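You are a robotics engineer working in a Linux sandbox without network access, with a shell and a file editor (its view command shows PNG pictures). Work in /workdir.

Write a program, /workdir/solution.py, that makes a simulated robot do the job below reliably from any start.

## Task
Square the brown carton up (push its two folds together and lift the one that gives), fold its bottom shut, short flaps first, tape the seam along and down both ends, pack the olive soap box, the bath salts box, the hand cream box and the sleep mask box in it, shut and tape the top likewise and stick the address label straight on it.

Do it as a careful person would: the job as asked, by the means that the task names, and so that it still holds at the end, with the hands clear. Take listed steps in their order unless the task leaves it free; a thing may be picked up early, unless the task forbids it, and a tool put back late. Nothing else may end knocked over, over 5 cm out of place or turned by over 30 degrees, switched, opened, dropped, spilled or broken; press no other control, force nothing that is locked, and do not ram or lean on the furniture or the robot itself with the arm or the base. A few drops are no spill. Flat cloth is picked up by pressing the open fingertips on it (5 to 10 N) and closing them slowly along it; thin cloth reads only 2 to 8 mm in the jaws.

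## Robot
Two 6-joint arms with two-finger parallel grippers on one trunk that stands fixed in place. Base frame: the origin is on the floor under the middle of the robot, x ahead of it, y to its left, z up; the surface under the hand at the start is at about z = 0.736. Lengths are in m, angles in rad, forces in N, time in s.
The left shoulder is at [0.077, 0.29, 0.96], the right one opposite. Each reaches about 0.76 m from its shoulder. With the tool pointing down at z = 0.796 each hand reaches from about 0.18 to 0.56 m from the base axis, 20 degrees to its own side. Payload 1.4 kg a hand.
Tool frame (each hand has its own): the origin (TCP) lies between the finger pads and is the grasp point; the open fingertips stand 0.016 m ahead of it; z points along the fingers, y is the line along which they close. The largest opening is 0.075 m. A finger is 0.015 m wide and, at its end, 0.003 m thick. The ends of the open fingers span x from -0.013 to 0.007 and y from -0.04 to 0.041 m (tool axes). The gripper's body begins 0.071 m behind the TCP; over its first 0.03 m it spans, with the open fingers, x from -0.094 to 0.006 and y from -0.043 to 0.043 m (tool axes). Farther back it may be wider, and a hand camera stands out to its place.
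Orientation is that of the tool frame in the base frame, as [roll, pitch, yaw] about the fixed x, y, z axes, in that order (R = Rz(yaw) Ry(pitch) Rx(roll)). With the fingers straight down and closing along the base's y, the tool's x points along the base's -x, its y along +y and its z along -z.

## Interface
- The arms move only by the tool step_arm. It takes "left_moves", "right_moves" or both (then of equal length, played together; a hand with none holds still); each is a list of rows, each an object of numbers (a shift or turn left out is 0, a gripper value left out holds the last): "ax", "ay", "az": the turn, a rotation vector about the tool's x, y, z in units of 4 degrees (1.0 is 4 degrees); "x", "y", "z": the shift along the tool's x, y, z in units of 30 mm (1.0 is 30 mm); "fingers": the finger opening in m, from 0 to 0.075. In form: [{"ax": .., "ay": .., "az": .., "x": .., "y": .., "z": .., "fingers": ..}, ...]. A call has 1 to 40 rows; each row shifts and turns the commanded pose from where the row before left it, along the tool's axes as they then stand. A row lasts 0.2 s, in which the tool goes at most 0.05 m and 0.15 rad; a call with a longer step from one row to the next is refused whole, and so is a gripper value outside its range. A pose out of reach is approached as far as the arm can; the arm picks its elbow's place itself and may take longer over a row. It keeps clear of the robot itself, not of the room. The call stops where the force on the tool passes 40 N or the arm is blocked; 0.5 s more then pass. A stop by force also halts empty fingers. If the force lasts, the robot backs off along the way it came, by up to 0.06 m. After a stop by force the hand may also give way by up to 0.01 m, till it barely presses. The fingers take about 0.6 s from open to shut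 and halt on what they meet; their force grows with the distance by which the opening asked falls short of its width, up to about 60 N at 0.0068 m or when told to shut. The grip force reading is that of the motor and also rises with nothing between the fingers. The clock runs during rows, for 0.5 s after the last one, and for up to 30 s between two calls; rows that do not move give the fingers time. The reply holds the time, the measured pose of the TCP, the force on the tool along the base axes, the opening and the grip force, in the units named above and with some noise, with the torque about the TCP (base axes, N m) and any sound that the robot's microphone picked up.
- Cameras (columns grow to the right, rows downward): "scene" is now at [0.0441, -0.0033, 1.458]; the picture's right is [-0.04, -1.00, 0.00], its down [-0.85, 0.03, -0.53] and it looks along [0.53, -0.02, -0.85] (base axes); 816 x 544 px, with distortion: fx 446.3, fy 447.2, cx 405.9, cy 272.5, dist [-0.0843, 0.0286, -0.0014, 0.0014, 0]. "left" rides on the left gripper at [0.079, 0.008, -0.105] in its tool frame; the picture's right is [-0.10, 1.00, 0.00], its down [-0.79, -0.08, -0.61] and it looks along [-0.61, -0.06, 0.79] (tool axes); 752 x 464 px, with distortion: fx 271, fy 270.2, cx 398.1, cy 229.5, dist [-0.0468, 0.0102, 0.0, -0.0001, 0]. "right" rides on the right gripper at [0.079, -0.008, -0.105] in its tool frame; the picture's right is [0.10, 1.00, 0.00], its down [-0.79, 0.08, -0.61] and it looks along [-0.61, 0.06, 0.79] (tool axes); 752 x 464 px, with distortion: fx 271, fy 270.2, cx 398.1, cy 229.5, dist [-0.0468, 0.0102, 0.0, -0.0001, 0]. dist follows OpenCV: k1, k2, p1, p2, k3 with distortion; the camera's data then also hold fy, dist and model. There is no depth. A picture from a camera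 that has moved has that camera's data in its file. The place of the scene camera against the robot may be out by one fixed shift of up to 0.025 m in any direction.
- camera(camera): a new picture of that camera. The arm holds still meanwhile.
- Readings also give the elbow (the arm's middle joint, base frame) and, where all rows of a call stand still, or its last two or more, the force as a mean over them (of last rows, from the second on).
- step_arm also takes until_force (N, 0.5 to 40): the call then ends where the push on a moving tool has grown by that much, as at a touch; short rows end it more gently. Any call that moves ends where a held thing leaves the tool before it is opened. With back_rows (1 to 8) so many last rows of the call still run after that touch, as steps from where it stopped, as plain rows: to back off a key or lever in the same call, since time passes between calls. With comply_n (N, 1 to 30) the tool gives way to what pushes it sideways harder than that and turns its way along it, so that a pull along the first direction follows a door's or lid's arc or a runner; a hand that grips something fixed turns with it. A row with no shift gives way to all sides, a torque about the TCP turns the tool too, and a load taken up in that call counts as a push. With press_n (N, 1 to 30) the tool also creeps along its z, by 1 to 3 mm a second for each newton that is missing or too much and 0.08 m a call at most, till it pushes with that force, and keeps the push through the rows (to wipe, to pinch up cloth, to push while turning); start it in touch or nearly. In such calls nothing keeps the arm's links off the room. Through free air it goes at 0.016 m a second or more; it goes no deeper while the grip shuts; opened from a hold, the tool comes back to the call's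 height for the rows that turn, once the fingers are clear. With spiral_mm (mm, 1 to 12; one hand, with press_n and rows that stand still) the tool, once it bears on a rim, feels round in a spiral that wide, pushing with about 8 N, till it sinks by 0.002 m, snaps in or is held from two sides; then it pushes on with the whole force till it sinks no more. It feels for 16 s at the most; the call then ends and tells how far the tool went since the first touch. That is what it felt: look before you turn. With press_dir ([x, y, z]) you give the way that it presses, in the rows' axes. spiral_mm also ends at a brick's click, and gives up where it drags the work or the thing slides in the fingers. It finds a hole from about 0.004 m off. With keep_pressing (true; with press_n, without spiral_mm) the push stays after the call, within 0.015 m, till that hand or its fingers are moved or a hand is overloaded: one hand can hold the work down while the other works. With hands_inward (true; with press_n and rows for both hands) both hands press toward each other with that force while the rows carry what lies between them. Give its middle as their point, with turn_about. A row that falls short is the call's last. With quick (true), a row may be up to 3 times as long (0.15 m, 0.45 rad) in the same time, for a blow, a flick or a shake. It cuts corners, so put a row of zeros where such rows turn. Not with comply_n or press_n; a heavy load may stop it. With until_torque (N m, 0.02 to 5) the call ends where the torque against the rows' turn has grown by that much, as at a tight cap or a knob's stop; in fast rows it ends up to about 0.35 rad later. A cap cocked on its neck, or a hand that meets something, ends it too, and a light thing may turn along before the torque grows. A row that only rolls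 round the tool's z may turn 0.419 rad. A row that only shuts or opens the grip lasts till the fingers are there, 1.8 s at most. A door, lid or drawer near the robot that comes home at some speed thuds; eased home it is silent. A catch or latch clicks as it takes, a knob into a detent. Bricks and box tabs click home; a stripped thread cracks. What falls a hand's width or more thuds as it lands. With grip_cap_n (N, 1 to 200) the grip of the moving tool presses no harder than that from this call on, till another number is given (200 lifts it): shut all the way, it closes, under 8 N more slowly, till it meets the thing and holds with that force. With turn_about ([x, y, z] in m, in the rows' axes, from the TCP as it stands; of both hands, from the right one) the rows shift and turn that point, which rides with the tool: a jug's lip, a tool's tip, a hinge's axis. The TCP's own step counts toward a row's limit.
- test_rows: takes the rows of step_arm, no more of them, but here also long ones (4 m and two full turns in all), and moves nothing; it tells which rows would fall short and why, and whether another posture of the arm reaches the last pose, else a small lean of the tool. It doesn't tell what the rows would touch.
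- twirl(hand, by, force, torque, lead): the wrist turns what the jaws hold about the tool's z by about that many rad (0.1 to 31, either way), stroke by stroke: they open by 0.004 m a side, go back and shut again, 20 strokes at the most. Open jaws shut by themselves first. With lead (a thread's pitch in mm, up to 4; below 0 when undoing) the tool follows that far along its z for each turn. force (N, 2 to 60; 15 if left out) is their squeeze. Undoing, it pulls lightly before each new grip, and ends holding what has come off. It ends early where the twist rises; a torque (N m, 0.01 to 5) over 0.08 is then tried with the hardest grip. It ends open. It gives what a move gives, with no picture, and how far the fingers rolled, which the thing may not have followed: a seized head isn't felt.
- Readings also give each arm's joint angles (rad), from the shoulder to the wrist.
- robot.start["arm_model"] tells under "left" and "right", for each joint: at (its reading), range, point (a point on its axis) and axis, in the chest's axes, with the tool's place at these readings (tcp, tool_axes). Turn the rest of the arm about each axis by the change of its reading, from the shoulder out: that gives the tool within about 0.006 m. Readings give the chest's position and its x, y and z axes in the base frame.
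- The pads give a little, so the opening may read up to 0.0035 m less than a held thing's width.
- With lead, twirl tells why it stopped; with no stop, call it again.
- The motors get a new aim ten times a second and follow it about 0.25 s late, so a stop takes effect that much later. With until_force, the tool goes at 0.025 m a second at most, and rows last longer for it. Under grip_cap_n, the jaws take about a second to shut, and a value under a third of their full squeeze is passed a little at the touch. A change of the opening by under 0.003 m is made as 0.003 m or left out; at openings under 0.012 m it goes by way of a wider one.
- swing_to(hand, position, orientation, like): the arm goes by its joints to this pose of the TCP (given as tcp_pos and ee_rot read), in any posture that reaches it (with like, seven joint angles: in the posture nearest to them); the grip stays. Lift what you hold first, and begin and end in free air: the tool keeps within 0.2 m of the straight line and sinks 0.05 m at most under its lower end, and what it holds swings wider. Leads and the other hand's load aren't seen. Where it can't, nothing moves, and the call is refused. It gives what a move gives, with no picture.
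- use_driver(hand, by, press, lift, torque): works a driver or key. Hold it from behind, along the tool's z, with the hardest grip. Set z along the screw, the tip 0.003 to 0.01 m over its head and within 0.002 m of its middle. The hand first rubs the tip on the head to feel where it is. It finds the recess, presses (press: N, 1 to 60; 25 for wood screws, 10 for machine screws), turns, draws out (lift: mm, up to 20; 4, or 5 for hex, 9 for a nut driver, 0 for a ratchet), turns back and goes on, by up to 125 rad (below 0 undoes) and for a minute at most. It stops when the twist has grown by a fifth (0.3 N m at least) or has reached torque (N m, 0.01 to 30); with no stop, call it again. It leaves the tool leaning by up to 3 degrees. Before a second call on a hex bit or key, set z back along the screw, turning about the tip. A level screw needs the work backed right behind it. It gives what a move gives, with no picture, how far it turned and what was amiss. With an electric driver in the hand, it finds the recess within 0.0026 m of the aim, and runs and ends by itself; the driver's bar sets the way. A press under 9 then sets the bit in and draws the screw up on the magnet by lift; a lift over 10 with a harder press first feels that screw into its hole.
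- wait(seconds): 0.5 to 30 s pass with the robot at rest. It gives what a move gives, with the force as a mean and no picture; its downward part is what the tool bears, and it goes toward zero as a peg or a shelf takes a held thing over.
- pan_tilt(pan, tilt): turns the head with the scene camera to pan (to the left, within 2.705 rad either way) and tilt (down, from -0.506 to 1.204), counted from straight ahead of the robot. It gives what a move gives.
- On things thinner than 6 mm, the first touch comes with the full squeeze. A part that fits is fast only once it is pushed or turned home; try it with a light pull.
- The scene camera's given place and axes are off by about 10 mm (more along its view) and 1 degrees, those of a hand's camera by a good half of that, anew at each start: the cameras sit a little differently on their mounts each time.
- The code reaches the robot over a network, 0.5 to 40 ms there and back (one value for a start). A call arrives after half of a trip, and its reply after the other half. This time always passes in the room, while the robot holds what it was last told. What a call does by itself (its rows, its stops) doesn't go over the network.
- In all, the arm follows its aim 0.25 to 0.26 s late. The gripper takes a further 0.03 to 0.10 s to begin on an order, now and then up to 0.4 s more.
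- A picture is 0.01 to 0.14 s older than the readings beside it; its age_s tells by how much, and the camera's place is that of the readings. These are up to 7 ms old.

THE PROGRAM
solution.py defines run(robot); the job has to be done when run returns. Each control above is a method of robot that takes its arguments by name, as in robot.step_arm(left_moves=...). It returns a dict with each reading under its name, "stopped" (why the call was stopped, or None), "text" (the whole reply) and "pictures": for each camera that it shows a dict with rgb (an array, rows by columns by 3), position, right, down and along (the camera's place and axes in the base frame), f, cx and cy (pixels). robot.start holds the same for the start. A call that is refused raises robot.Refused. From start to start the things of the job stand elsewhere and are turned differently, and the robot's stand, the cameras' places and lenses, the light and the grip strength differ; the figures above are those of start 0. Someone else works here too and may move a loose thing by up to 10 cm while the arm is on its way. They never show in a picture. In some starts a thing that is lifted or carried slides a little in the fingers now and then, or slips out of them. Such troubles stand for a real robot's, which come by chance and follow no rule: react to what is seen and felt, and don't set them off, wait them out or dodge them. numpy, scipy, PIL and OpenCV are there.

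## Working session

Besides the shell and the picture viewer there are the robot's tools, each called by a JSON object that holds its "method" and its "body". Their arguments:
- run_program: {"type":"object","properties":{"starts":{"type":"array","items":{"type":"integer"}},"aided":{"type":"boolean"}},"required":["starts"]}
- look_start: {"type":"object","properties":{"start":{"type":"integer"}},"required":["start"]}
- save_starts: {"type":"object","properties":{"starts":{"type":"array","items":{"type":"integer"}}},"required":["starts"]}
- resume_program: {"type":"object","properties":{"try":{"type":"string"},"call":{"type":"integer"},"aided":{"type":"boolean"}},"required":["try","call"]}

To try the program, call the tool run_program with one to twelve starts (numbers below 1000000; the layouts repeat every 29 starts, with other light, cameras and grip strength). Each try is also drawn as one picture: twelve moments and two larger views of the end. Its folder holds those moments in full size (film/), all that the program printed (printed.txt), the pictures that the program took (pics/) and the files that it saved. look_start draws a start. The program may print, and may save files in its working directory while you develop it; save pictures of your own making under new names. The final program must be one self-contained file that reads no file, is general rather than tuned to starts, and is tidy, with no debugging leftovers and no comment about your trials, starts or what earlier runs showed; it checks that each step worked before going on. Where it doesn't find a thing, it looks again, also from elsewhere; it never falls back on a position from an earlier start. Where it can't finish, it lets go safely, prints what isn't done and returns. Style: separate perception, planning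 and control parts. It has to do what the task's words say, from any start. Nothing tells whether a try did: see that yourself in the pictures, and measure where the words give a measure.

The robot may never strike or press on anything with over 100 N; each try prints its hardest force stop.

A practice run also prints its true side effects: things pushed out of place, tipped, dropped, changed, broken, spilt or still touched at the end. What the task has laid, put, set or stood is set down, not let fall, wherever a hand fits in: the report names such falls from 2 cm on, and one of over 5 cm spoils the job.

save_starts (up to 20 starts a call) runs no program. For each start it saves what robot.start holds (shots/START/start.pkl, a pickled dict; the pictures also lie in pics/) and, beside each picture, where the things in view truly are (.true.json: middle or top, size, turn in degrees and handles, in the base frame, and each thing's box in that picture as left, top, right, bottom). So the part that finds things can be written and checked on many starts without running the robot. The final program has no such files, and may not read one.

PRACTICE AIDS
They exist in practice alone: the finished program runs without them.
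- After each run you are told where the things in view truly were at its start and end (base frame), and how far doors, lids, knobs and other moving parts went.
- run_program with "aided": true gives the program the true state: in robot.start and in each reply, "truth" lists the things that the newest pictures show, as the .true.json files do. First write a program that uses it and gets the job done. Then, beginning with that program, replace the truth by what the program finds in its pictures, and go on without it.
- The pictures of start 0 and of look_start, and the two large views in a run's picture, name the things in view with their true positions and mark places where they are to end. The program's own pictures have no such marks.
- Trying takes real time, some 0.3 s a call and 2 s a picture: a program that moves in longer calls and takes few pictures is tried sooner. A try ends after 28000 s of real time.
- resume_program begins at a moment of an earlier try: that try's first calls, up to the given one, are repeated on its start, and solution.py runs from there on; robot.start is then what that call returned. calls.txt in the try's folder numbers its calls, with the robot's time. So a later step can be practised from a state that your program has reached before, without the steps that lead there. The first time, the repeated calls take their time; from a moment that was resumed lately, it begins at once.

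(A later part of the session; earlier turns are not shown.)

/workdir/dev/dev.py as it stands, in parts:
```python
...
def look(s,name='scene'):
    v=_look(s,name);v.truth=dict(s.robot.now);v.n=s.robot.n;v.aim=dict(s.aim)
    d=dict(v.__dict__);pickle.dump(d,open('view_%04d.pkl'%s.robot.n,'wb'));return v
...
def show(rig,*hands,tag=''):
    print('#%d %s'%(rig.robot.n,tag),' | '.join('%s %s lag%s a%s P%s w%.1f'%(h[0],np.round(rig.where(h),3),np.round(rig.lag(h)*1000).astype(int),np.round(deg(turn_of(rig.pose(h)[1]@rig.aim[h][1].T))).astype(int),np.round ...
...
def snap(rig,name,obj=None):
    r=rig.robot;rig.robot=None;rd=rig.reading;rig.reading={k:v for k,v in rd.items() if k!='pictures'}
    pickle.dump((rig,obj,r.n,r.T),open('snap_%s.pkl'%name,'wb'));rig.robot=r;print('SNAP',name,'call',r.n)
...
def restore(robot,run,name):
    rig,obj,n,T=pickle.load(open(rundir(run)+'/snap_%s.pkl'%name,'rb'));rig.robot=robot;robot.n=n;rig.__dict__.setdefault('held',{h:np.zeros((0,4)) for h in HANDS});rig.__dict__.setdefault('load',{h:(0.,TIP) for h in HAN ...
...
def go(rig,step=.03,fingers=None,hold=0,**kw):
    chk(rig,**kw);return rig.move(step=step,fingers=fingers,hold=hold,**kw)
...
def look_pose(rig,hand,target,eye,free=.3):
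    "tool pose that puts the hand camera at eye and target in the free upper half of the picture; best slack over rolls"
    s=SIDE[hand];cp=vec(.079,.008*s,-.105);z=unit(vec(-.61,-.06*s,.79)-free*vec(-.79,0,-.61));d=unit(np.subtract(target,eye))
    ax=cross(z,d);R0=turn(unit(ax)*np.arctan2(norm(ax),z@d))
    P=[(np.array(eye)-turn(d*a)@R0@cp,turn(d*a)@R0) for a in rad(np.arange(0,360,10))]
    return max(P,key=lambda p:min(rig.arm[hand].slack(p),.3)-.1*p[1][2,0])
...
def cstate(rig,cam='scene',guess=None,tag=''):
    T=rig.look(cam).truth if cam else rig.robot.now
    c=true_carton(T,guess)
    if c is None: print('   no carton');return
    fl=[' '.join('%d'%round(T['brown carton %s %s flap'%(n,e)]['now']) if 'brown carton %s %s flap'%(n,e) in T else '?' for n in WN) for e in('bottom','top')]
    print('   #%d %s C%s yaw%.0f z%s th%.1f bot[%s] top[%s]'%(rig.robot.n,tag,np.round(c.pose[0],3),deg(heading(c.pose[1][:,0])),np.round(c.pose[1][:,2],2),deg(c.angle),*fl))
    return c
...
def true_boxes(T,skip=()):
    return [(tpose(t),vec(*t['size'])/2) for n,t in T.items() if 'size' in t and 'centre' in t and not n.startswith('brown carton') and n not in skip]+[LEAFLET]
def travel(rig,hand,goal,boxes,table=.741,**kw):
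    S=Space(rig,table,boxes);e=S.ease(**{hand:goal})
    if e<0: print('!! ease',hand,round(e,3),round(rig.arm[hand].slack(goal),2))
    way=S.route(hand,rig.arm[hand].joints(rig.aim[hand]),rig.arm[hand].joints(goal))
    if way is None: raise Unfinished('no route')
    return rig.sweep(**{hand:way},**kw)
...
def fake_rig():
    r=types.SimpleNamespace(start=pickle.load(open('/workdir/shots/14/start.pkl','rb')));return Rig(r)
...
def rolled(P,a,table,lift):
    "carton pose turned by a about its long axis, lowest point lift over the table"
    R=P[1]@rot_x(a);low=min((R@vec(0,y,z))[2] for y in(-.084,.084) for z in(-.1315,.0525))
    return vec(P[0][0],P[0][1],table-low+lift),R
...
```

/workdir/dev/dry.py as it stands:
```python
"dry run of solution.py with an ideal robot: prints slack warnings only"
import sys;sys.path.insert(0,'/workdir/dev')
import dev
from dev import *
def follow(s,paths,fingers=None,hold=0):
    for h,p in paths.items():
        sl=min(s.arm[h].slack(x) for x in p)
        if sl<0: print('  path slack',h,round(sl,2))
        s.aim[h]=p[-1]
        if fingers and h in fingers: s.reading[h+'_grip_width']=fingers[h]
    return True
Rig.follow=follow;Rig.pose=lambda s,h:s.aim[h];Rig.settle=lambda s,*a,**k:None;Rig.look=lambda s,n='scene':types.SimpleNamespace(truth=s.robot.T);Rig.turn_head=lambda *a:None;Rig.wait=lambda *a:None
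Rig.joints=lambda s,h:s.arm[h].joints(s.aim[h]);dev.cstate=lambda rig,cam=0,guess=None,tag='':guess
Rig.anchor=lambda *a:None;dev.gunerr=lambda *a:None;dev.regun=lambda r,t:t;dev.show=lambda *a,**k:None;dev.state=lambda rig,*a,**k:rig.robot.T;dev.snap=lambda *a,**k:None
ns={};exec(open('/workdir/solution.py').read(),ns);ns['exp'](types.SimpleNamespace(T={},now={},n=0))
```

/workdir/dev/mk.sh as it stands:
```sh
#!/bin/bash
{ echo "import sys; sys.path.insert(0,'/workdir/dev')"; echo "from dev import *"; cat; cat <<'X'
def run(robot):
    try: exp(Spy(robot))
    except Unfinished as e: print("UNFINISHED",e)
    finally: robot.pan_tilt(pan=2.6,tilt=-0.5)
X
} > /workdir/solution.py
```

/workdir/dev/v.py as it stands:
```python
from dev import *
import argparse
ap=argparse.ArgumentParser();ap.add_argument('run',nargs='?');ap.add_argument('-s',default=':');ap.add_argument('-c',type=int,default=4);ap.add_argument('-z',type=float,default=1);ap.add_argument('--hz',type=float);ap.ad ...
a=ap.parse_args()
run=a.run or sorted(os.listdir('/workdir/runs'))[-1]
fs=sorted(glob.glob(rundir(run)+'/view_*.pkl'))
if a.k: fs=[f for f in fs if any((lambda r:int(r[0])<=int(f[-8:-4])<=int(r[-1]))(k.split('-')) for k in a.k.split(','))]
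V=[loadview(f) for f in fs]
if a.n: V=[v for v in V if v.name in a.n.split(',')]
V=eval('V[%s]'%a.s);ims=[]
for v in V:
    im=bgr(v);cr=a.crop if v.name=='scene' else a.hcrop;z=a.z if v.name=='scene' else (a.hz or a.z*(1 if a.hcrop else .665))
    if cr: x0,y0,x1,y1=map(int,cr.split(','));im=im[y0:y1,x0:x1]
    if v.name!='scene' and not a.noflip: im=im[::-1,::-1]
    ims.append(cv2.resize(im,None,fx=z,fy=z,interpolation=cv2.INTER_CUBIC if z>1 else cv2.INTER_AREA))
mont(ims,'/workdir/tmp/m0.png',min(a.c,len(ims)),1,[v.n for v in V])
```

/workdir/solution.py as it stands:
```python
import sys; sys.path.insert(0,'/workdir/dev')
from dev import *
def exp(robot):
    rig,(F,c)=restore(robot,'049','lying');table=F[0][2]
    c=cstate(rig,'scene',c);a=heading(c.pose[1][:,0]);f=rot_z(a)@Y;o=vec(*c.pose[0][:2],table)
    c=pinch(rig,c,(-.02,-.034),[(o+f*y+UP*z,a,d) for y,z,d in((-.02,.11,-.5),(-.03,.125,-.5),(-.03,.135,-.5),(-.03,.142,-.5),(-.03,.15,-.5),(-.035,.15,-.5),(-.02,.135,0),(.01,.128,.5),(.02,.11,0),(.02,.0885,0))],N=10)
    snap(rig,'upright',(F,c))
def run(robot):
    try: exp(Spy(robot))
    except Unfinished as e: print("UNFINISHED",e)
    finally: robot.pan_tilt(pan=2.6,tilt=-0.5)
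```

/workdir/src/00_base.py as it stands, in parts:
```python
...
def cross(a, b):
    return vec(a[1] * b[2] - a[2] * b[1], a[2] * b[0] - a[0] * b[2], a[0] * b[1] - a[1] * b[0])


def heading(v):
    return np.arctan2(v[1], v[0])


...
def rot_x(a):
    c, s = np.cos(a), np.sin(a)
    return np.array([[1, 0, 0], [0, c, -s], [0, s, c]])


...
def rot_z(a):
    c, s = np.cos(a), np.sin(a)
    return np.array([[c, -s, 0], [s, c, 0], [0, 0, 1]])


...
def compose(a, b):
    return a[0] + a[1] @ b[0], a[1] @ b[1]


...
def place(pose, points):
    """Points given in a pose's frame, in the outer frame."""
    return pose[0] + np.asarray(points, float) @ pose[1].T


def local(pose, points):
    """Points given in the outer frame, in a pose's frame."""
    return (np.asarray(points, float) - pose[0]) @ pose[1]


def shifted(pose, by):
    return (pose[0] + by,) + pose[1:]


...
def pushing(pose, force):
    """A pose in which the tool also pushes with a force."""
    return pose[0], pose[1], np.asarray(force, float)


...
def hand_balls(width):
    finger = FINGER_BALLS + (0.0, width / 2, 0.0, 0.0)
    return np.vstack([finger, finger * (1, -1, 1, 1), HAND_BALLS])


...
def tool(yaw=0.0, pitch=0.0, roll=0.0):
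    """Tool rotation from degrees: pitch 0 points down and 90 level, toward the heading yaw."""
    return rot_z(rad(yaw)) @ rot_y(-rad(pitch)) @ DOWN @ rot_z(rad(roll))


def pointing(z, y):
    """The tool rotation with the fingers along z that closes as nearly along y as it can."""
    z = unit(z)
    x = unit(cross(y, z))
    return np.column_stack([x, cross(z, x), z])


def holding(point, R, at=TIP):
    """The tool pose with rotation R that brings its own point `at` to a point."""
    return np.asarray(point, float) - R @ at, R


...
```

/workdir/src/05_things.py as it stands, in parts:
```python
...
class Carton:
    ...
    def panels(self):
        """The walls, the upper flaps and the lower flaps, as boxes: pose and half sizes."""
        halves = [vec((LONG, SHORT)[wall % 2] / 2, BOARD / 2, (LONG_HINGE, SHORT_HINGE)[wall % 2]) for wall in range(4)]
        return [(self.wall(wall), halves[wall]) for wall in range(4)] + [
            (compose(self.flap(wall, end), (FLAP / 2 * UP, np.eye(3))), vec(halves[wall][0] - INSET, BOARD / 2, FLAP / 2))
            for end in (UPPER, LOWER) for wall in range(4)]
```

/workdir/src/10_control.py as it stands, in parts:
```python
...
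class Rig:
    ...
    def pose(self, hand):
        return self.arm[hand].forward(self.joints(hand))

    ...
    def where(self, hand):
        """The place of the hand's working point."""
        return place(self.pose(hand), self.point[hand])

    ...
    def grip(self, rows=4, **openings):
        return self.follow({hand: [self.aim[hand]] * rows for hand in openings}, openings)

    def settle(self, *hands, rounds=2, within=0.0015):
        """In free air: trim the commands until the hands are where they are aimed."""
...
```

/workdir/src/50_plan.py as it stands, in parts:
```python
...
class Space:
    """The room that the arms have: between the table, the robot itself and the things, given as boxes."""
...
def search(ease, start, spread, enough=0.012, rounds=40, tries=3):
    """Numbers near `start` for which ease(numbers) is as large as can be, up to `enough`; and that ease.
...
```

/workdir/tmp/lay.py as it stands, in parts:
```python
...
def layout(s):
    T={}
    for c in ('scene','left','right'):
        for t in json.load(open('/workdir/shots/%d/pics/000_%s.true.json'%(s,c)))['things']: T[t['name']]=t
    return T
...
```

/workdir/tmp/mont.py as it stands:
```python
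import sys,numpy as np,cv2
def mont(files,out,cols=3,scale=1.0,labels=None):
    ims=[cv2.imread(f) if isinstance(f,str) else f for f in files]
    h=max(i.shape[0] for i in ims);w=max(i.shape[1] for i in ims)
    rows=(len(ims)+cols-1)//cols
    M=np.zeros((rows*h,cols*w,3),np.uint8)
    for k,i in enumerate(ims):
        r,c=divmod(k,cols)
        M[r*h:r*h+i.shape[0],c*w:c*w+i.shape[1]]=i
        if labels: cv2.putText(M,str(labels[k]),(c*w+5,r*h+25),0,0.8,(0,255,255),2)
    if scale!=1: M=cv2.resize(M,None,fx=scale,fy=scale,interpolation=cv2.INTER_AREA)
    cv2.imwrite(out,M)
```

View /workdir/tmp/m0.png

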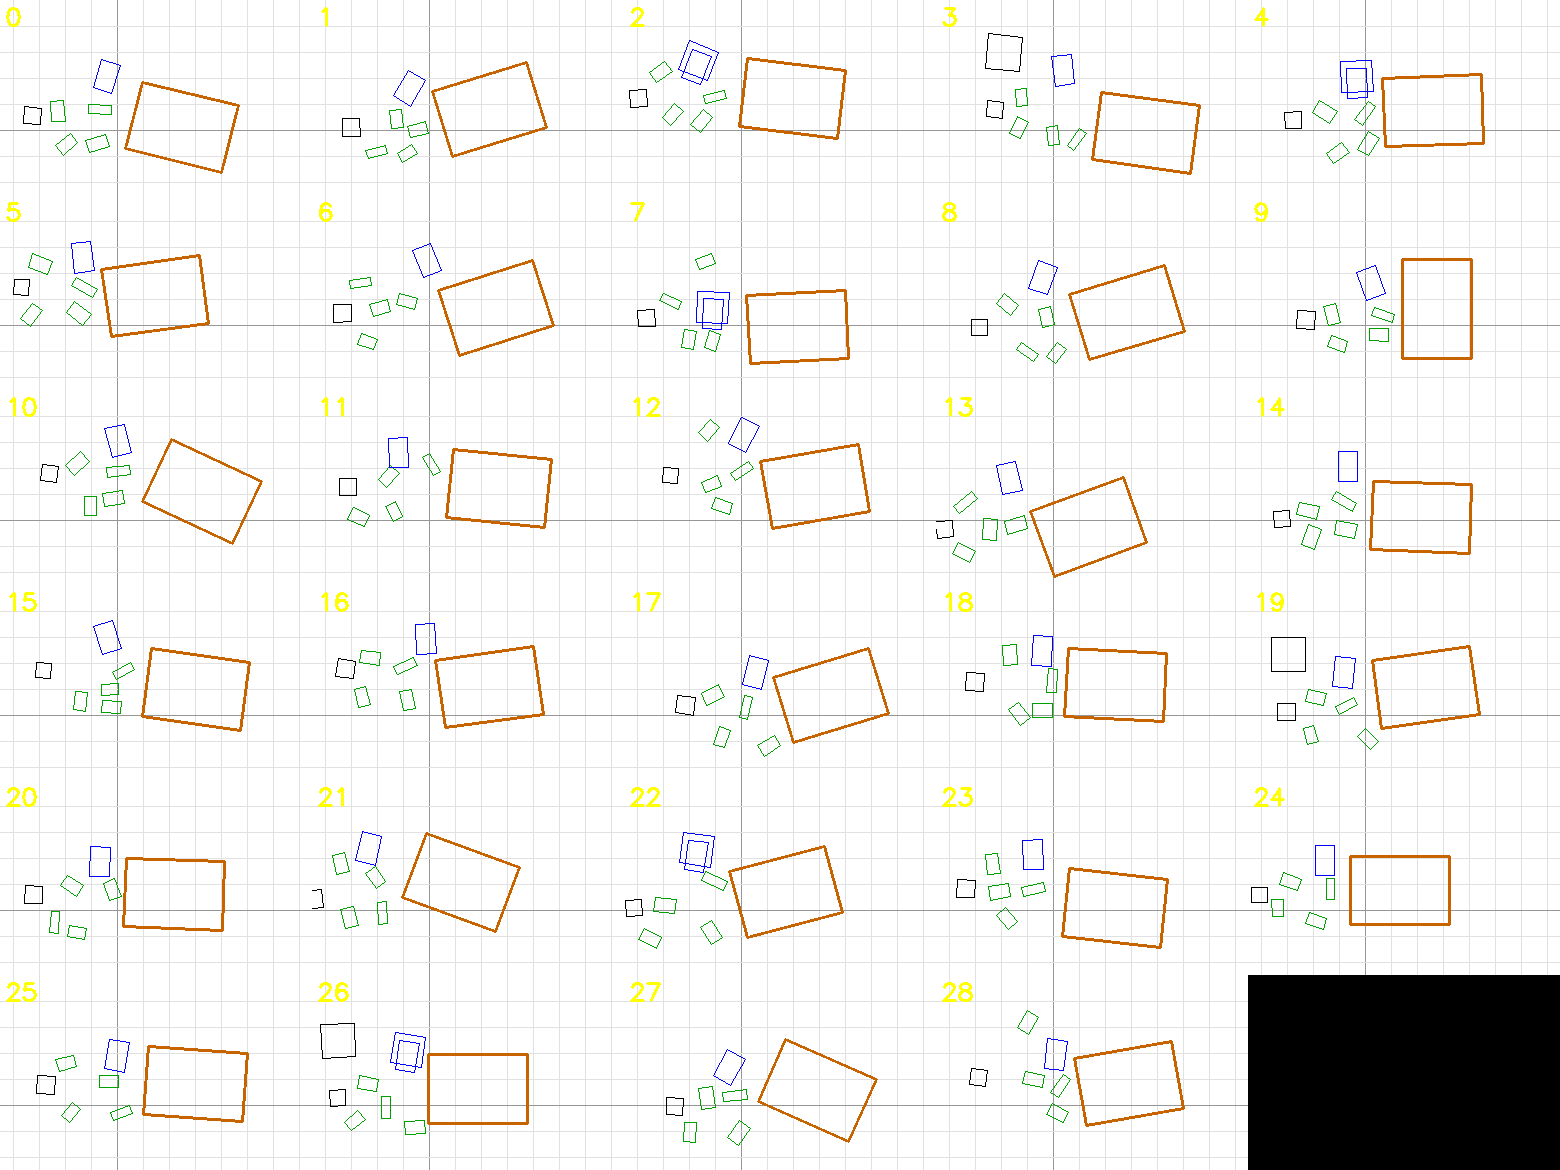

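```bash
cd /workdir && cat > tmp/roll2.py <<'E'
import sys; sys.path.insert(0,'/workdir/dev')
from dev import *
import time
rig=fake_rig();table=.741
S=Space(rig,table,[],left=0,right=0);B=hand_balls(0);B=B[B[:,2]<-.02]
def G(x,h,gap=0):
    s,l,r=rad(x[:3] if h=='left' else x[3:6]);l=np.clip(l,.6,1.15);r=np.clip(r,-.26,.26)+SQUARE*SIDE[h]*FL;n=X*SIDE[h];d=rot_x(s)@-UP
    return holding(-n*(.114+gap),pointing(np.cos(l)*d+np.sin(l)*n,cross(d,n))@rot_z(r))
def test(Fs):
    def ease(x): return min(S.ease(**{h:[compose(Fs[0],G(x,h,.015))]+[compose(P,G(x,h)) for P in Fs] for h in HANDS}),*[(-SIDE[h]*place(G(x,h),B[:,:3])[:,0]-.114-B[:,3]).min()+.005 for h in HANDS])
    t=time.time();x,v=search(ease,(70,50,0,70,45,0),(20,10,10)*2,enough=.015,tries=1);return '%s %.3f %.0fs'%(np.round(x),v,time.time()-t)
Fr=lambda x,y,z,yaw,a:(vec(x,y,table+z),rot_z(rad(yaw))@rot_x(-rad(a)))
for FL in (1,-1):
  for p0,p1 in (((.48,-.2,-55),(.42,-.17,-95)),((.46,-.17,-60),(.42,-.17,-95)),((.42,-.17,-95),(.42,-.17,-95)),((.47,-.17,-95),(.47,-.17,-95)),((.47,-.24,-100),(.47,-.24,-100))):
    print(FL,p0,p1,test([Fr(*p0[:2],.12,p0[2],0),Fr(*p1[:2],.155,p1[2],35),Fr(*p1[:2],.09,p1[2],80)]),test([Fr(*p1[:2],.084,p1[2],0),Fr(*p1[:2],.115,p1[2],45),Fr(*p1[:2],.07,p1[2],80)]))
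E
python3 tmp/roll2.py
```

```text
1 (0.48, -0.2, -55) (0.42, -0.17, -95) [ 57.  62. -14.  70.  37.   9.] 0.015 0s [49. 58.  8. 66. 47. -8.] 0.018 0s
1 (0.46, -0.17, -60) (0.42, -0.17, -95) [70. 50.  0. 70. 45.  0.] 0.017 0s [49. 58.  8. 66. 47. -8.] 0.018 0s
1 (0.42, -0.17, -95) (0.42, -0.17, -95) [70. 50.  0. 70. 45.  0.] 0.020 0s [49. 58.  8. 66. 47. -8.] 0.018 0s
1 (0.47, -0.17, -95) (0.47, -0.17, -95) [68. 59.  4. 77. 53.  3.] 0.020 0s [ 69.  54. -17.  69.  38.   5.] 0.015 1s
1 (0.47, -0.24, -100) (0.47, -0.24, -100) [86. 62. 12. 77. 50. -1.] 0.017 0s [ 76.  67. -17.  71.  36. -13.] -0.000 1s
-1 (0.48, -0.2, -55) (0.42, -0.17, -95) [ 44.  54.  -9.  67.  46. -16.] -0.048 0s [ 14.  73. -15.  79.  63. -16.] -0.013 1s
-1 (0.46, -0.17, -60) (0.42, -0.17, -95) [ 56.  47. -11.  76.  49. -15.] -0.038 0s [ 14.  73. -15.  79.  63. -16.] -0.013 1s
-1 (0.42, -0.17, -95) (0.42, -0.17, -95) [  9.  73. -20.  79.  66. -15.] -0.009 1s [ 14.  73. -15.  79.  63. -16.] -0.013 1s
-1 (0.47, -0.17, -95) (0.47, -0.17, -95) [ 19.  66. -18.  75.  68. -13.] -0.023 1s [ 19.  72. -20.  78.  66. -12.] -0.023 1s
-1 (0.47, -0.24, -100) (0.47, -0.24, -100) [ 33.  67. -16.  74.  57. -11.] -0.031 0s [ 32.  66. -16.  77.  61. -10.] -0.031 0s
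```

```bash
cd /workdir && cat >> dev/dev.py <<'E'
def carry(rig,c,Fs,N=11,table=.741):
    robot=rig.robot;O=true_boxes(robot.T);rig.point={h:TIP for h in HANDS}
    def G(x,h,gap=0):
        s,l,r=rad(x[:3] if h=='left' else x[3:]);l=np.clip(l,.6,1.15);r=np.clip(r,-.26,.26)+SQUARE*SIDE[h];n=X*SIDE[h];d=rot_x(s)@-UP
        return holding(-n*(.114+gap),pointing(np.cos(l)*d+np.sin(l)*n,cross(d,n))@rot_z(r))
    S=Space(rig,table,O,left=0,right=0);B=hand_balls(0);B=B[B[:,2]<-.02]
    def ease(x): return min(S.ease(**{h:[compose(Fs[0],G(x,h,.02))]+[compose(P,G(x,h)) for P in Fs] for h in HANDS}),*[(-SIDE[h]*place(G(x,h),B[:,:3])[:,0]-.114-B[:,3]).min()+.005 for h in HANDS])
    x,v=search(ease,(65,52,0,65,45,0),(20,10,10)*2,enough=.015);print('pinch',np.round(x),v)
    for h in HANDS: rig.trim[h]*=0;travel(rig,h,compose(Fs[0],G(x,h,.025)),O+c.panels(),fingers={h:0})
    rig.settle(*HANDS)
    A=lambda P,h,N,D=0:pushing(compose(P,G(x,h)),N*SIDE[h]*P[1][:,0]-D*UP)
    go(rig,step=.01,**{h:[A(Fs[0],h,0),A(Fs[0],h,N)] for h in HANDS});show(rig)
    for P in Fs[1:]:
        go(rig,step=.015,**{h:A(P,h,N,2*(P is Fs[-1])-.5) for h in HANDS})
        cc=cstate(rig,None,c);print('      ',np.round(local(cc.pose,[rig.where(h) for h in HANDS])*1000).astype(int).tolist())
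    show(rig);go(rig,step=.01,**{h:[A(P,h,0),compose(P,G(x,h,.025))] for h in HANDS});return cstate(rig,'scene',c)
E
dev/mk.sh <<'E'
def exp(robot):
    rig,(F,c)=restore(robot,'049','lying');table=F[0][2]
    c=cstate(rig,'scene',c)
    Fr=lambda z,a:(vec(.43,-.17,table+z),rot_z(rad(-95))@rot_x(-rad(a)))
    F0=lambda:(place(c.pose,(0,0,-.012)),rot_z(heading(c.pose[1][:,0])))
    c=carry(rig,c,[F0(),Fr(.15,10),Fr(.155,45),Fr(.11,80),Fr(.084,88)])
    if not robot.now: c.pose=rolled(c.pose,-SQUARE,table,0)
    snap(rig,'lying',(F,c))
    c=carry(rig,c,[F0(),Fr(.11,10),Fr(.118,50),Fr(.09,80),Fr(.0645,88)])
    snap(rig,'upright',(F,c))
E
python3 dev/dry.py | grep -v '\[\['
```

```text
pinch [ 74.  41. -15.  75.  44.   0.] 0.01851440012784235
!! ease left -0.0 0.27
pinch [ 73.  36. -15.  65.  45.  -3.] 0.014720506492979131
```

{"method": "resume_program", "body": {"try": "049_start14", "call": 297, "aided": true}}

```text
start 14: the program ran to its end; ended at 615 s after 23 calls; force stops 0; side effects: none; picture: runs/055_start14/film.png
truly, at the start (base frame, m): brown carton middle [0.415, -0.135, 0.743], turned -92.0 degrees; olive soap box middle [0.365, 0.076, 0.757], turned 79.0 degrees; brown carton inside top [0.371, -0.133, 0.824], turned -92.0 degrees; bath salts box middle [0.437, 0.221, 0.763], turned 77.0 degrees; hand cream box middle [0.474, 0.082, 0.757], turned 60.0 degrees; sleep mask box middle [0.337, 0.208, 0.755], turned 159.0 degrees; address label middle [0.608, 0.067, 0.816], turned -90.0 degrees; brown carton left bottom flap middle [0.329, -0.101, 0.749], turned to 0.0 degrees (shut 90.0, open 0.0); brown carton front bottom flap middle [0.324, -0.131, 0.743], turned to 0.0 degrees (shut 90.0, open 0.0); brown carton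 left wall middle [0.416, -0.104, 0.749], turned to 2.0 degrees (shut 90.0, open 0.0); brown carton back bottom flap middle [0.318, -0.291, 0.752], turned to 0.0 degrees (shut 90.0, open 0.0); brown carton back wall middle [0.409, -0.294, 0.752], turned to 178.0 degrees (shut 90.0, open 0.0); brown carton left top flap middle [0.504, -0.108, 0.749], turned to 0.0 degrees (shut 90.0, open 0.0); twine spool middle [0.407, 0.32, 0.786], turned -87.0 degrees; brown carton front top flap middle [0.507, -0.138, 0.743], turned to 0.0 degrees (shut 90.0, open 0.0); brown carton back top flap middle [0.5, -0.298, 0.752], turned to 0.0 degrees (shut 90.0, open 0.0)
truly, at the end (base frame, m): brown carton middle [0.511, -0.166, 0.793], turned -92.0 degrees; olive soap box middle [0.365, 0.076, 0.757], turned 79.0 degrees; hand cream box middle [0.474, 0.082, 0.757], turned 60.0 degrees; sleep mask box middle [0.337, 0.208, 0.755], turned 159.0 degrees; address label middle [0.608, 0.067, 0.817], turned -90.0 degrees; brown carton left wall middle [0.433, -0.054, 0.793], turned to 87.6 degrees (shut 90.0, open 0.0); brown carton right wall middle [0.426, -0.278, 0.793], turned to 87.6 degrees (shut 90.0, open 0.0); brown carton left top flap middle [0.433, -0.055, 0.881], turned to 1.4 degrees (shut 90.0, open 0.0); brown carton right top flap middle [0.426, -0.277, 0.881], turned to 1.4 degrees (shut 90.0, open 0.0); brown carton back wall middle [0.348, -0.167, 0.793], turned to 92.4 degrees (shut 90.0, open 0.0); brown carton front top flap middle [0.511, -0.166, 0.885], turned to 0.8 degrees (shut 90.0, open 0.0); brown carton back top flap middle [0.348, -0.167, 0.885], turned to 1.2 degrees (shut 90.0, open 0.0); label feeder middle [0.634, 0.067, 0.778], turned -90.0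 degrees; red tape gun middle [0.495, -0.525, 0.77], turned 25.0 degrees; leaflet middle [0.801, -0.246, 0.874], turned -68.0 degrees
truly, parts that move: brown carton left bottom flap turns from 90 (shut) to 0 (open) degrees: 0 at the start, 0 to 89.9 on the way, 89.9 at the end; brown carton front bottom flap turns from 90 (shut) to 0 (open) degrees: 0 at the start, 0 to 90.2 on the way, 90.2 at the end; brown carton left wall turns from 90 (shut) to 0 (open) degrees: 2 at the start, 2 to 87.6 on the way, 87.6 at the end; brown carton back bottom flap turns from 90 (shut) to 0 (open) degrees: 0 at the start, 0 to 90.2 on the way, 90.2 at the end; brown carton back wall turns from 90 (shut) to 0 (open) degrees: 178 at the start, 92.4 to 178 on the way, 92.4 at the end; brown carton left top flap turns from 90 (shut) to 0 (open) degrees: 0 at the start, 0 to 1.5 on the way, 1.4 at the end; brown carton front top flap turns from 90 (shut) to 0 (open) degrees: 0 at the start, 0 to 0.8 on the way, 0.8 at the end; brown carton back top flap turns from 90 (shut) to 0 (open) degrees: 0 at the start, 0 to 1.2 on the way, 1.2 at the end
   #298  C[ 0.431 -0.17   0.872] yaw-94 z[0. 0. 1.] th87.6 bot[? 90 ? 90] top[? 2 1 2]
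pinch [ 73.  44. -13.  73.  47.  18.] 0.02012640020616967
#303  l [ 0.439 -0.06   0.863] lag[ 0 -4  3] a[-1  0 -1] P[ -1 -11   0] w0.0 | r [ 0.422 -0.284  0.859] lag[-1 -1 -2] a[0 0 0] P[ 2 12  0] w0.0
   #304  C[ 0.431 -0.168  0.903] yaw-95 z[0.15 0.03 0.99] th87.6 bot[90 90 90 90] top[? 1 ? 2]
       [[-110, 0, -10], [116, -1, -14]]
   #305  C[ 0.441 -0.169  0.907] yaw-96 z[ 0.69 -0.06  0.72] th87.6 bot[90 90 90 90] top[? 1 ? 2]
       [[-111, 0, -10], [115, 0, -15]]
   #306  C[ 0.444 -0.169  0.855] yaw-94 z[ 0.98 -0.07  0.17] th87.6 bot[90 90 90 90] top[1 1 ? 2]
       [[-110, 2, -10], [115, 2, -14]]
   #307  C[ 0.444 -0.169  0.824] yaw-93 z[ 1.   -0.05  0.  ] th87.6 bot[90 90 90 90] top[1 1 ? 2]
       [[-109, 3, -8], [116, 3, -13]]
#307  l [ 0.441 -0.059  0.821] lag[ 1 -3 -3] a[ 0 -1  0] P[ -1 -10   1] w0.0 | r [ 0.425 -0.284  0.821] lag[ 4  0 -3] a[ 0 -1 -1] P[ 0 10  0] w0.0
   #309  C[ 0.443 -0.168  0.824] yaw-93 z[ 1.   -0.05 -0.  ] th87.6 bot[? ? ? ?] top[1 1 1 2]
SNAP lying call 309
pinch [ 73.  36. -19.  65.  40.   6.] 0.014820943911845994
#313  l [ 0.435 -0.056  0.826] lag[-2 -2  1] a[0 0 0] P[  0 -12  -1] w0.0 | r [ 0.423 -0.28   0.825] lag[-2  2  1] a[0 0 0] P[ 2 12 -1] w0.0
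   #314  C[ 0.441 -0.166  0.844] yaw-92 z[ 0.99 -0.05 -0.15] th87.6 bot[? ? ? ?] top[1 1 1 1]
       [[-110, -2, -13], [116, 0, -14]]
   #315  C[ 0.439 -0.167  0.848] yaw-92 z[ 0.68 -0.06 -0.73] th87.6 bot[? ? ? ?] top[1 1 1 1]
       [[-111, 0, -12], [115, 1, -13]]
   #316  C[ 0.433 -0.167  0.817] yaw-93 z[ 0.21 -0.03 -0.98] th87.6 bot[? ? ? ?] top[1 1 1 1]
       [[-110, -1, -11], [115, 0, -11]]
   #317  C[ 0.43  -0.166  0.794] yaw-92 z[ 0. -0. -1.] th87.6 bot[? ? ? ?] top[1 1 1 1]
       [[-109, -4, -10], [115, -1, -9]]
#317  l [ 0.437 -0.057  0.803] lag[-2  0 -1] a[ 0  0 -1] P[ -1 -11  -1] w0.0 | r [ 0.427 -0.281  0.803] lag[ 7  2 -2] a[ 0 -2 -1] P[ 0 10 -1] w0.0
   #319  C[ 0.429 -0.166  0.794] yaw-92 z[-0.  0. -1.] th87.6 bot[90 90 ? 90] top[1 1 1 1]
SNAP upright call 319
```

```bash
cd /workdir && python3 - <<'E'
import sys; sys.path.insert(0,'/workdir/dev')
from dev import *
ims=[cv2.resize(cv2.imread('/workdir/shots/%d/pics/000_scene.png'%s)[20:440,60:816],None,fx=.42,fy=.42,interpolation=cv2.INTER_AREA) for s in range(29)]
mont(ims,'/workdir/tmp/m0.png',5,1,list(range(29)))
E
```

```text
(no output)
```

View /workdir/tmp/m0.png

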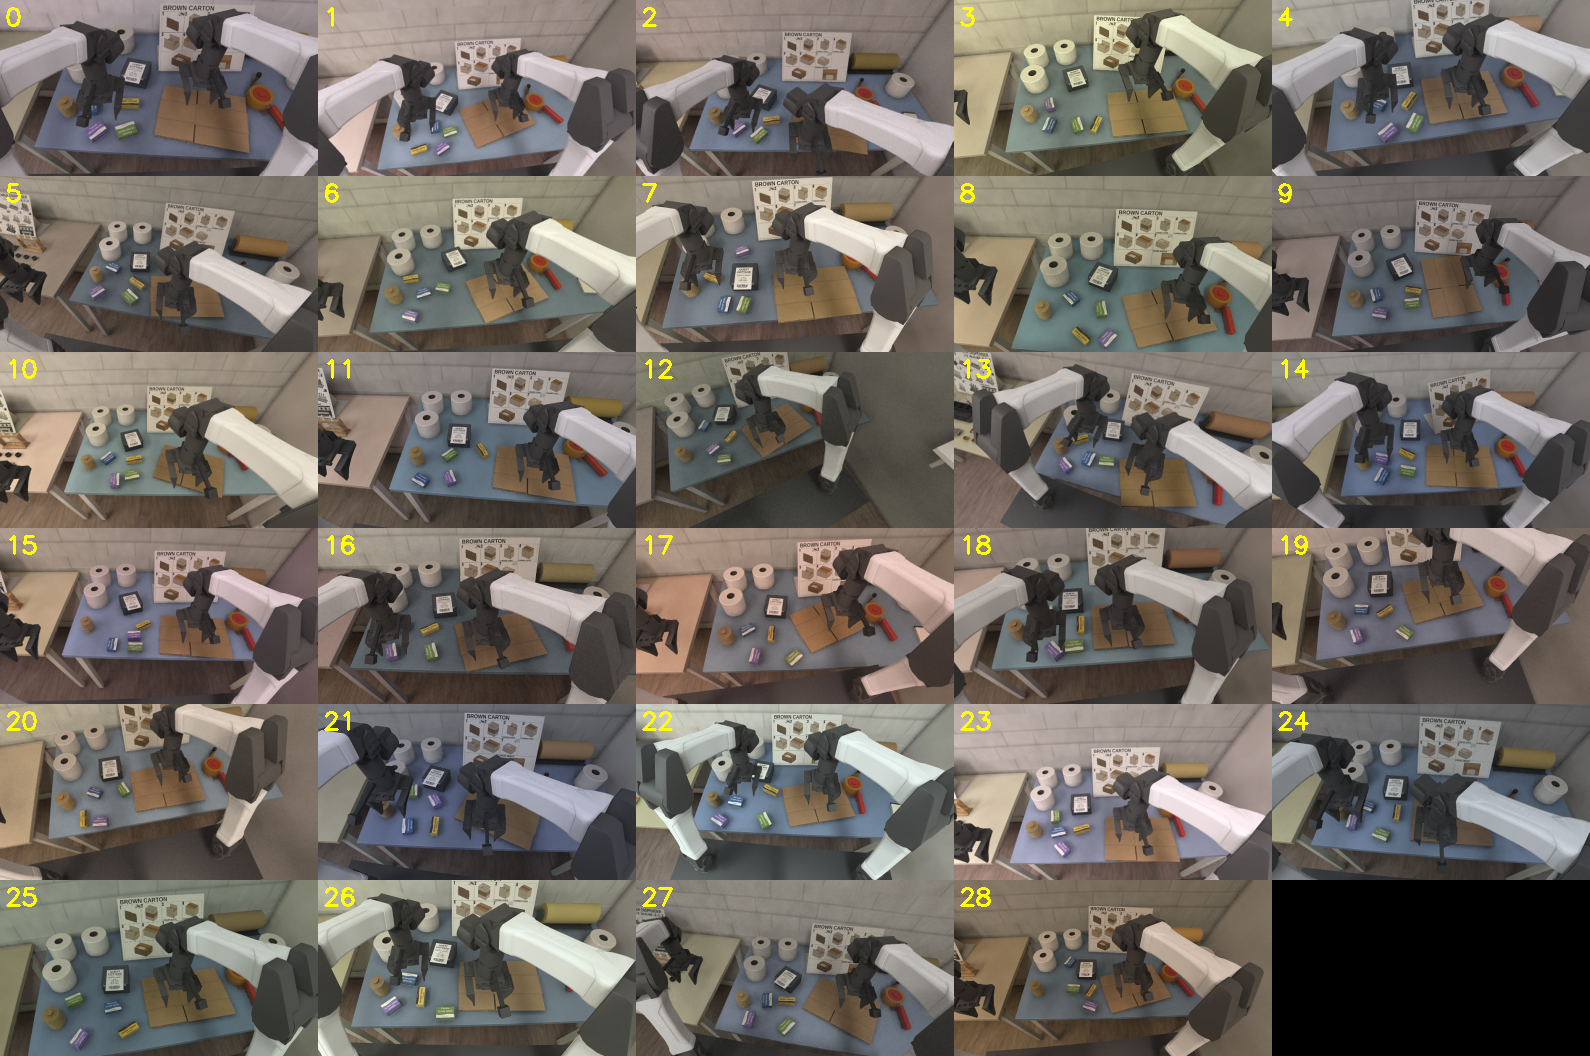

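```bash
cd /workdir && python3 - <<'E'
import sys; sys.path.insert(0,'/workdir/dev')
from dev import *
from lay import layout
for n in ('olive soap box','bath salts box','hand cream box','sleep mask box','address label','twine spool'):
    S=np.array([layout(s)[n]['size'] for s in range(29)]);print(n,S.min(0),S.max(0),set(layout(s)[n].get('tilt') for s in range(29)))
print(layout(14)['address label'])
E
dev/mk.sh <<'E'
def exp(robot):
    rig,(F,c)=restore(robot,'049','lying');table=F[0][2]
    c=cstate(rig,'scene',c);l=robot.T['address label'];O=true_boxes(robot.T,['address label'])+c.panels()
    L=(vec(*l['centre']),rot_z(rad(l['yaw']+90)))
    def lab(cam=None):
        T=rig.look(cam).truth if cam else robot.now;t=T.get('address label');show(rig,'left')
        if t: print('    label',t['centre'],t['yaw'],t.get('tilt'),t['size'],np.round(local(rig.pose('left'),t['centre'])*1000))
    P=compose(L,holding((-.057+.016,0,0),tool(0,65,90)))
    rig.grip(left=.024,right=.075)
    travel(rig,'right',(vec(.3,-.3,1.05),tool(0,30)),O)
    travel(rig,'left',shifted(P,vec(-.035,0,.005)),O);rig.settle('left')
    travel(rig,'right',look_pose(rig,'right',place(L,(-.04,0,.02)),vec(.57,-.14,1.0)),O)
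    lab('left');lab('right')
    go(rig,left=P,step=.01);rig.settle('left');lab('right');rig.grip(left=0);lab('right')
    go(rig,left=shifted(P,vec(-.005,0,.02)),step=.008);lab('right')
    go(rig,left=shifted(P,vec(-.02,0,.06)),step=.008);lab('right')
    go(rig,left=shifted(P,vec(-.06,0,.14)),step=.015);lab('right');lab('left');lab('scene')
    snap(rig,'label',(F,c))
E
python3 dev/dry.py | grep -v 'label'
```

```text
olive soap box [0.07  0.045 0.028] [0.081 0.052 0.032] {0}
bath salts box [0.065 0.042 0.037] [0.076 0.049 0.043] {0}
hand cream box [0.079 0.032 0.028] [0.092 0.037 0.032] {0}
sleep mask box [0.07  0.046 0.024] [0.081 0.054 0.028] {0}
address label [0.076 0.114 0.   ] [0.076 0.114 0.   ] {0}
twine spool [0.059 0.059 0.082] [0.069 0.069 0.095] {0}
{'name': 'address label', 'centre': [0.608, 0.067, 0.816], 'size': [0.076, 0.114, 0.0], 'yaw': -90.0, 'tilt': 0, 'foot_top_z': [0.815, 0.817]}
```

{"method": "resume_program", "body": {"try": "049_start14", "call": 297, "aided": true}}

```text
start 14: the program ran to its end; ended at 598 s after 24 calls; force stops 0; side effects: none; picture: runs/056_start14/film.png
truly, at the start (base frame, m): brown carton middle [0.415, -0.135, 0.743], turned -92.0 degrees; olive soap box middle [0.365, 0.076, 0.757], turned 79.0 degrees; brown carton inside top [0.371, -0.133, 0.824], turned -92.0 degrees; bath salts box middle [0.437, 0.221, 0.763], turned 77.0 degrees; hand cream box middle [0.474, 0.082, 0.757], turned 60.0 degrees; sleep mask box middle [0.337, 0.208, 0.755], turned 159.0 degrees; address label middle [0.608, 0.067, 0.816], turned -90.0 degrees; brown carton left bottom flap middle [0.329, -0.101, 0.749], turned to 0.0 degrees (shut 90.0, open 0.0); brown carton front bottom flap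 middle [0.324, -0.131, 0.743], turned to 0.0 degrees (shut 90.0, open 0.0); brown carton left wall middle [0.416, -0.104, 0.749], turned to 2.0 degrees (shut 90.0, open 0.0); brown carton back bottom flap middle [0.318, -0.291, 0.752], turned to 0.0 degrees (shut 90.0, open 0.0); brown carton back wall middle [0.409, -0.294, 0.752], turned to 178.0 degrees (shut 90.0, open 0.0); brown carton left top flap middle [0.504, -0.108, 0.749], turned to 0.0 degrees (shut 90.0, open 0.0); twine spool middle [0.407, 0.32, 0.786], turned -87.0 degrees; brown carton front top flap middle [0.507, -0.138, 0.743], turned to 0.0 degrees (shut 90.0, open 0.0); brown carton back top flap middle [0.5, -0.298, 0.752], turned to 0.0 degrees (shut 90.0, open 0.0)
truly, at the end (base frame, m): brown carton middle [0.35, -0.161, 0.872], turned -94.0 degrees; olive soap box middle [0.365, 0.076, 0.757], turned 79.0 degrees; bath salts box middle [0.437, 0.221, 0.763], turned 77.0 degrees; hand cream box middle [0.474, 0.082, 0.757], turned 60.0 degrees; sleep mask box middle [0.337, 0.208, 0.755], turned 159.0 degrees; address label middle [0.608, 0.067, 0.816], turned -90.0 degrees; brown carton left wall middle [0.44, -0.058, 0.872], turned to 87.6 degrees (shut 90.0, open 0.0); brown carton left bottom flap middle [0.435, -0.099, 0.919], turned to 89.9 degrees (shut 90.0, open 0.0); brown carton back bottom flap middle [0.472, -0.176, 0.923], turned to 90.2 degrees (shut 90.0, open 0.0); brown carton back wall middle [0.513, -0.179, 0.872], turned to 92.4 degrees (shut 90.0, open 0.0); brown carton left top flap middle [0.439, -0.06, 0.785], turned to 1.5 degrees (shut 90.0, open 0.0); label feeder middle [0.634, 0.067, 0.778], turned -90.0 degrees; brown carton front bottom flap middle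 [0.391, -0.164, 0.923], turned to 90.2 degrees (shut 90.0, open 0.0); brown carton back top flap middle [0.512, -0.179, 0.781], turned to 1.2 degrees (shut 90.0, open 0.0); brown carton front top flap middle [0.351, -0.161, 0.781], turned to 0.8 degrees (shut 90.0, open 0.0); twine spool middle [0.407, 0.32, 0.786], turned -87.0 degrees
truly, parts that move: brown carton left bottom flap turns from 90 (shut) to 0 (open) degrees: 0 at the start, 0 to 89.9 on the way, 89.9 at the end; brown carton front bottom flap turns from 90 (shut) to 0 (open) degrees: 0 at the start, 0 to 90.2 on the way, 90.2 at the end; brown carton left wall turns from 90 (shut) to 0 (open) degrees: 2 at the start, 2 to 87.6 on the way, 87.6 at the end; brown carton back bottom flap turns from 90 (shut) to 0 (open) degrees: 0 at the start, 0 to 90.2 on the way, 90.2 at the end; brown carton back wall turns from 90 (shut) to 0 (open) degrees: 178 at the start, 92.4 to 178 on the way, 92.4 at the end; brown carton left top flap turns from 90 (shut) to 0 (open) degrees: 0 at the start, 0 to 1.5 on the way, 1.5 at the end; brown carton front top flap turns from 90 (shut) to 0 (open) degrees: 0 at the start, 0 to 0.8 on the way, 0.8 at the end; brown carton back top flap turns from 90 (shut) to 0 (open) degrees: 0 at the start, 0 to 1.2 on the way, 1.2 at the end
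   #298  C[ 0.431 -0.17   0.872] yaw-94 z[0. 0. 1.] th87.6 bot[? 90 ? 90] top[? 2 1 2]
#305  l [0.53  0.074 0.815] lag[-2  1 -7] a[1 0 0] P[-1  0  0] w24.4
    label [0.608, 0.067, 0.816] -90.0 0 [0.076, 0.114, 0.0] [-1. 34. 86.]
#306  l [0.53  0.074 0.815] lag[-2  1 -7] a[1 0 0] P[-1  0  0] w24.4
    label [0.608, 0.067, 0.816] -90.0 0 [0.076, 0.114, 0.0] [-1. 34. 86.]
#310  l [0.571 0.071 0.826] lag[ 4 -2  9] a[-1 -2  0] P[ 1  0 -3] w24.1
    label [0.608, 0.067, 0.816] -90.0 0 [0.076, 0.114, 0.0] [ 2.  6. 54.]
#312  l [0.568 0.073 0.816] lag[ 1  0 -1] a[0 0 0] P[ 1  0 -1] w0.0
    label [0.608, 0.067, 0.816] -90.0 0 [0.076, 0.114, 0.0] [-0. 17. 53.]
#314  l [0.559 0.076 0.826] lag[ -3   3 -11] a[1 1 0] P[1 0 0] w0.0
    label [0.608, 0.067, 0.816] -90.0 0 [0.076, 0.114, 0.0] [-4. 13. 64.]
  #315 the left forearm leant on something, up to 4 N
#316  l [0.54  0.086 0.847] lag[ -7  13 -30] a[3 4 1] P[ 0 -1  2] w0.0
    label [0.608, 0.067, 0.816] -90.0 0 [0.076, 0.114, 0.0] [-15.   7.  89.]
  #317 the left forearm leant on something, up to 7 N
#318  l [0.502 0.078 0.934] lag[ -5   5 -23] a[3 4 0] P[1 0 1] w0.0
    label [0.608, 0.067, 0.816] -90.0 0 [0.076, 0.114, 0.0] [-11. -52. 166.]
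#319  l [0.502 0.078 0.934] lag[ -5   5 -23] a[3 4 0] P[1 0 1] w0.0
    label [0.608, 0.067, 0.816] -90.0 0 [0.076, 0.114, 0.0] [-11. -52. 166.]
#320  l [0.502 0.078 0.934] lag[ -5   5 -23] a[3 4 0] P[1 0 1] w0.0
    label [0.608, 0.067, 0.816] -90.0 0 [0.076, 0.114, 0.0] [-11. -52. 166.]
SNAP label call 320
```

```bash
cd /workdir && python3 dev/v.py -s 1: -c 3
```

```text
(no output)
```

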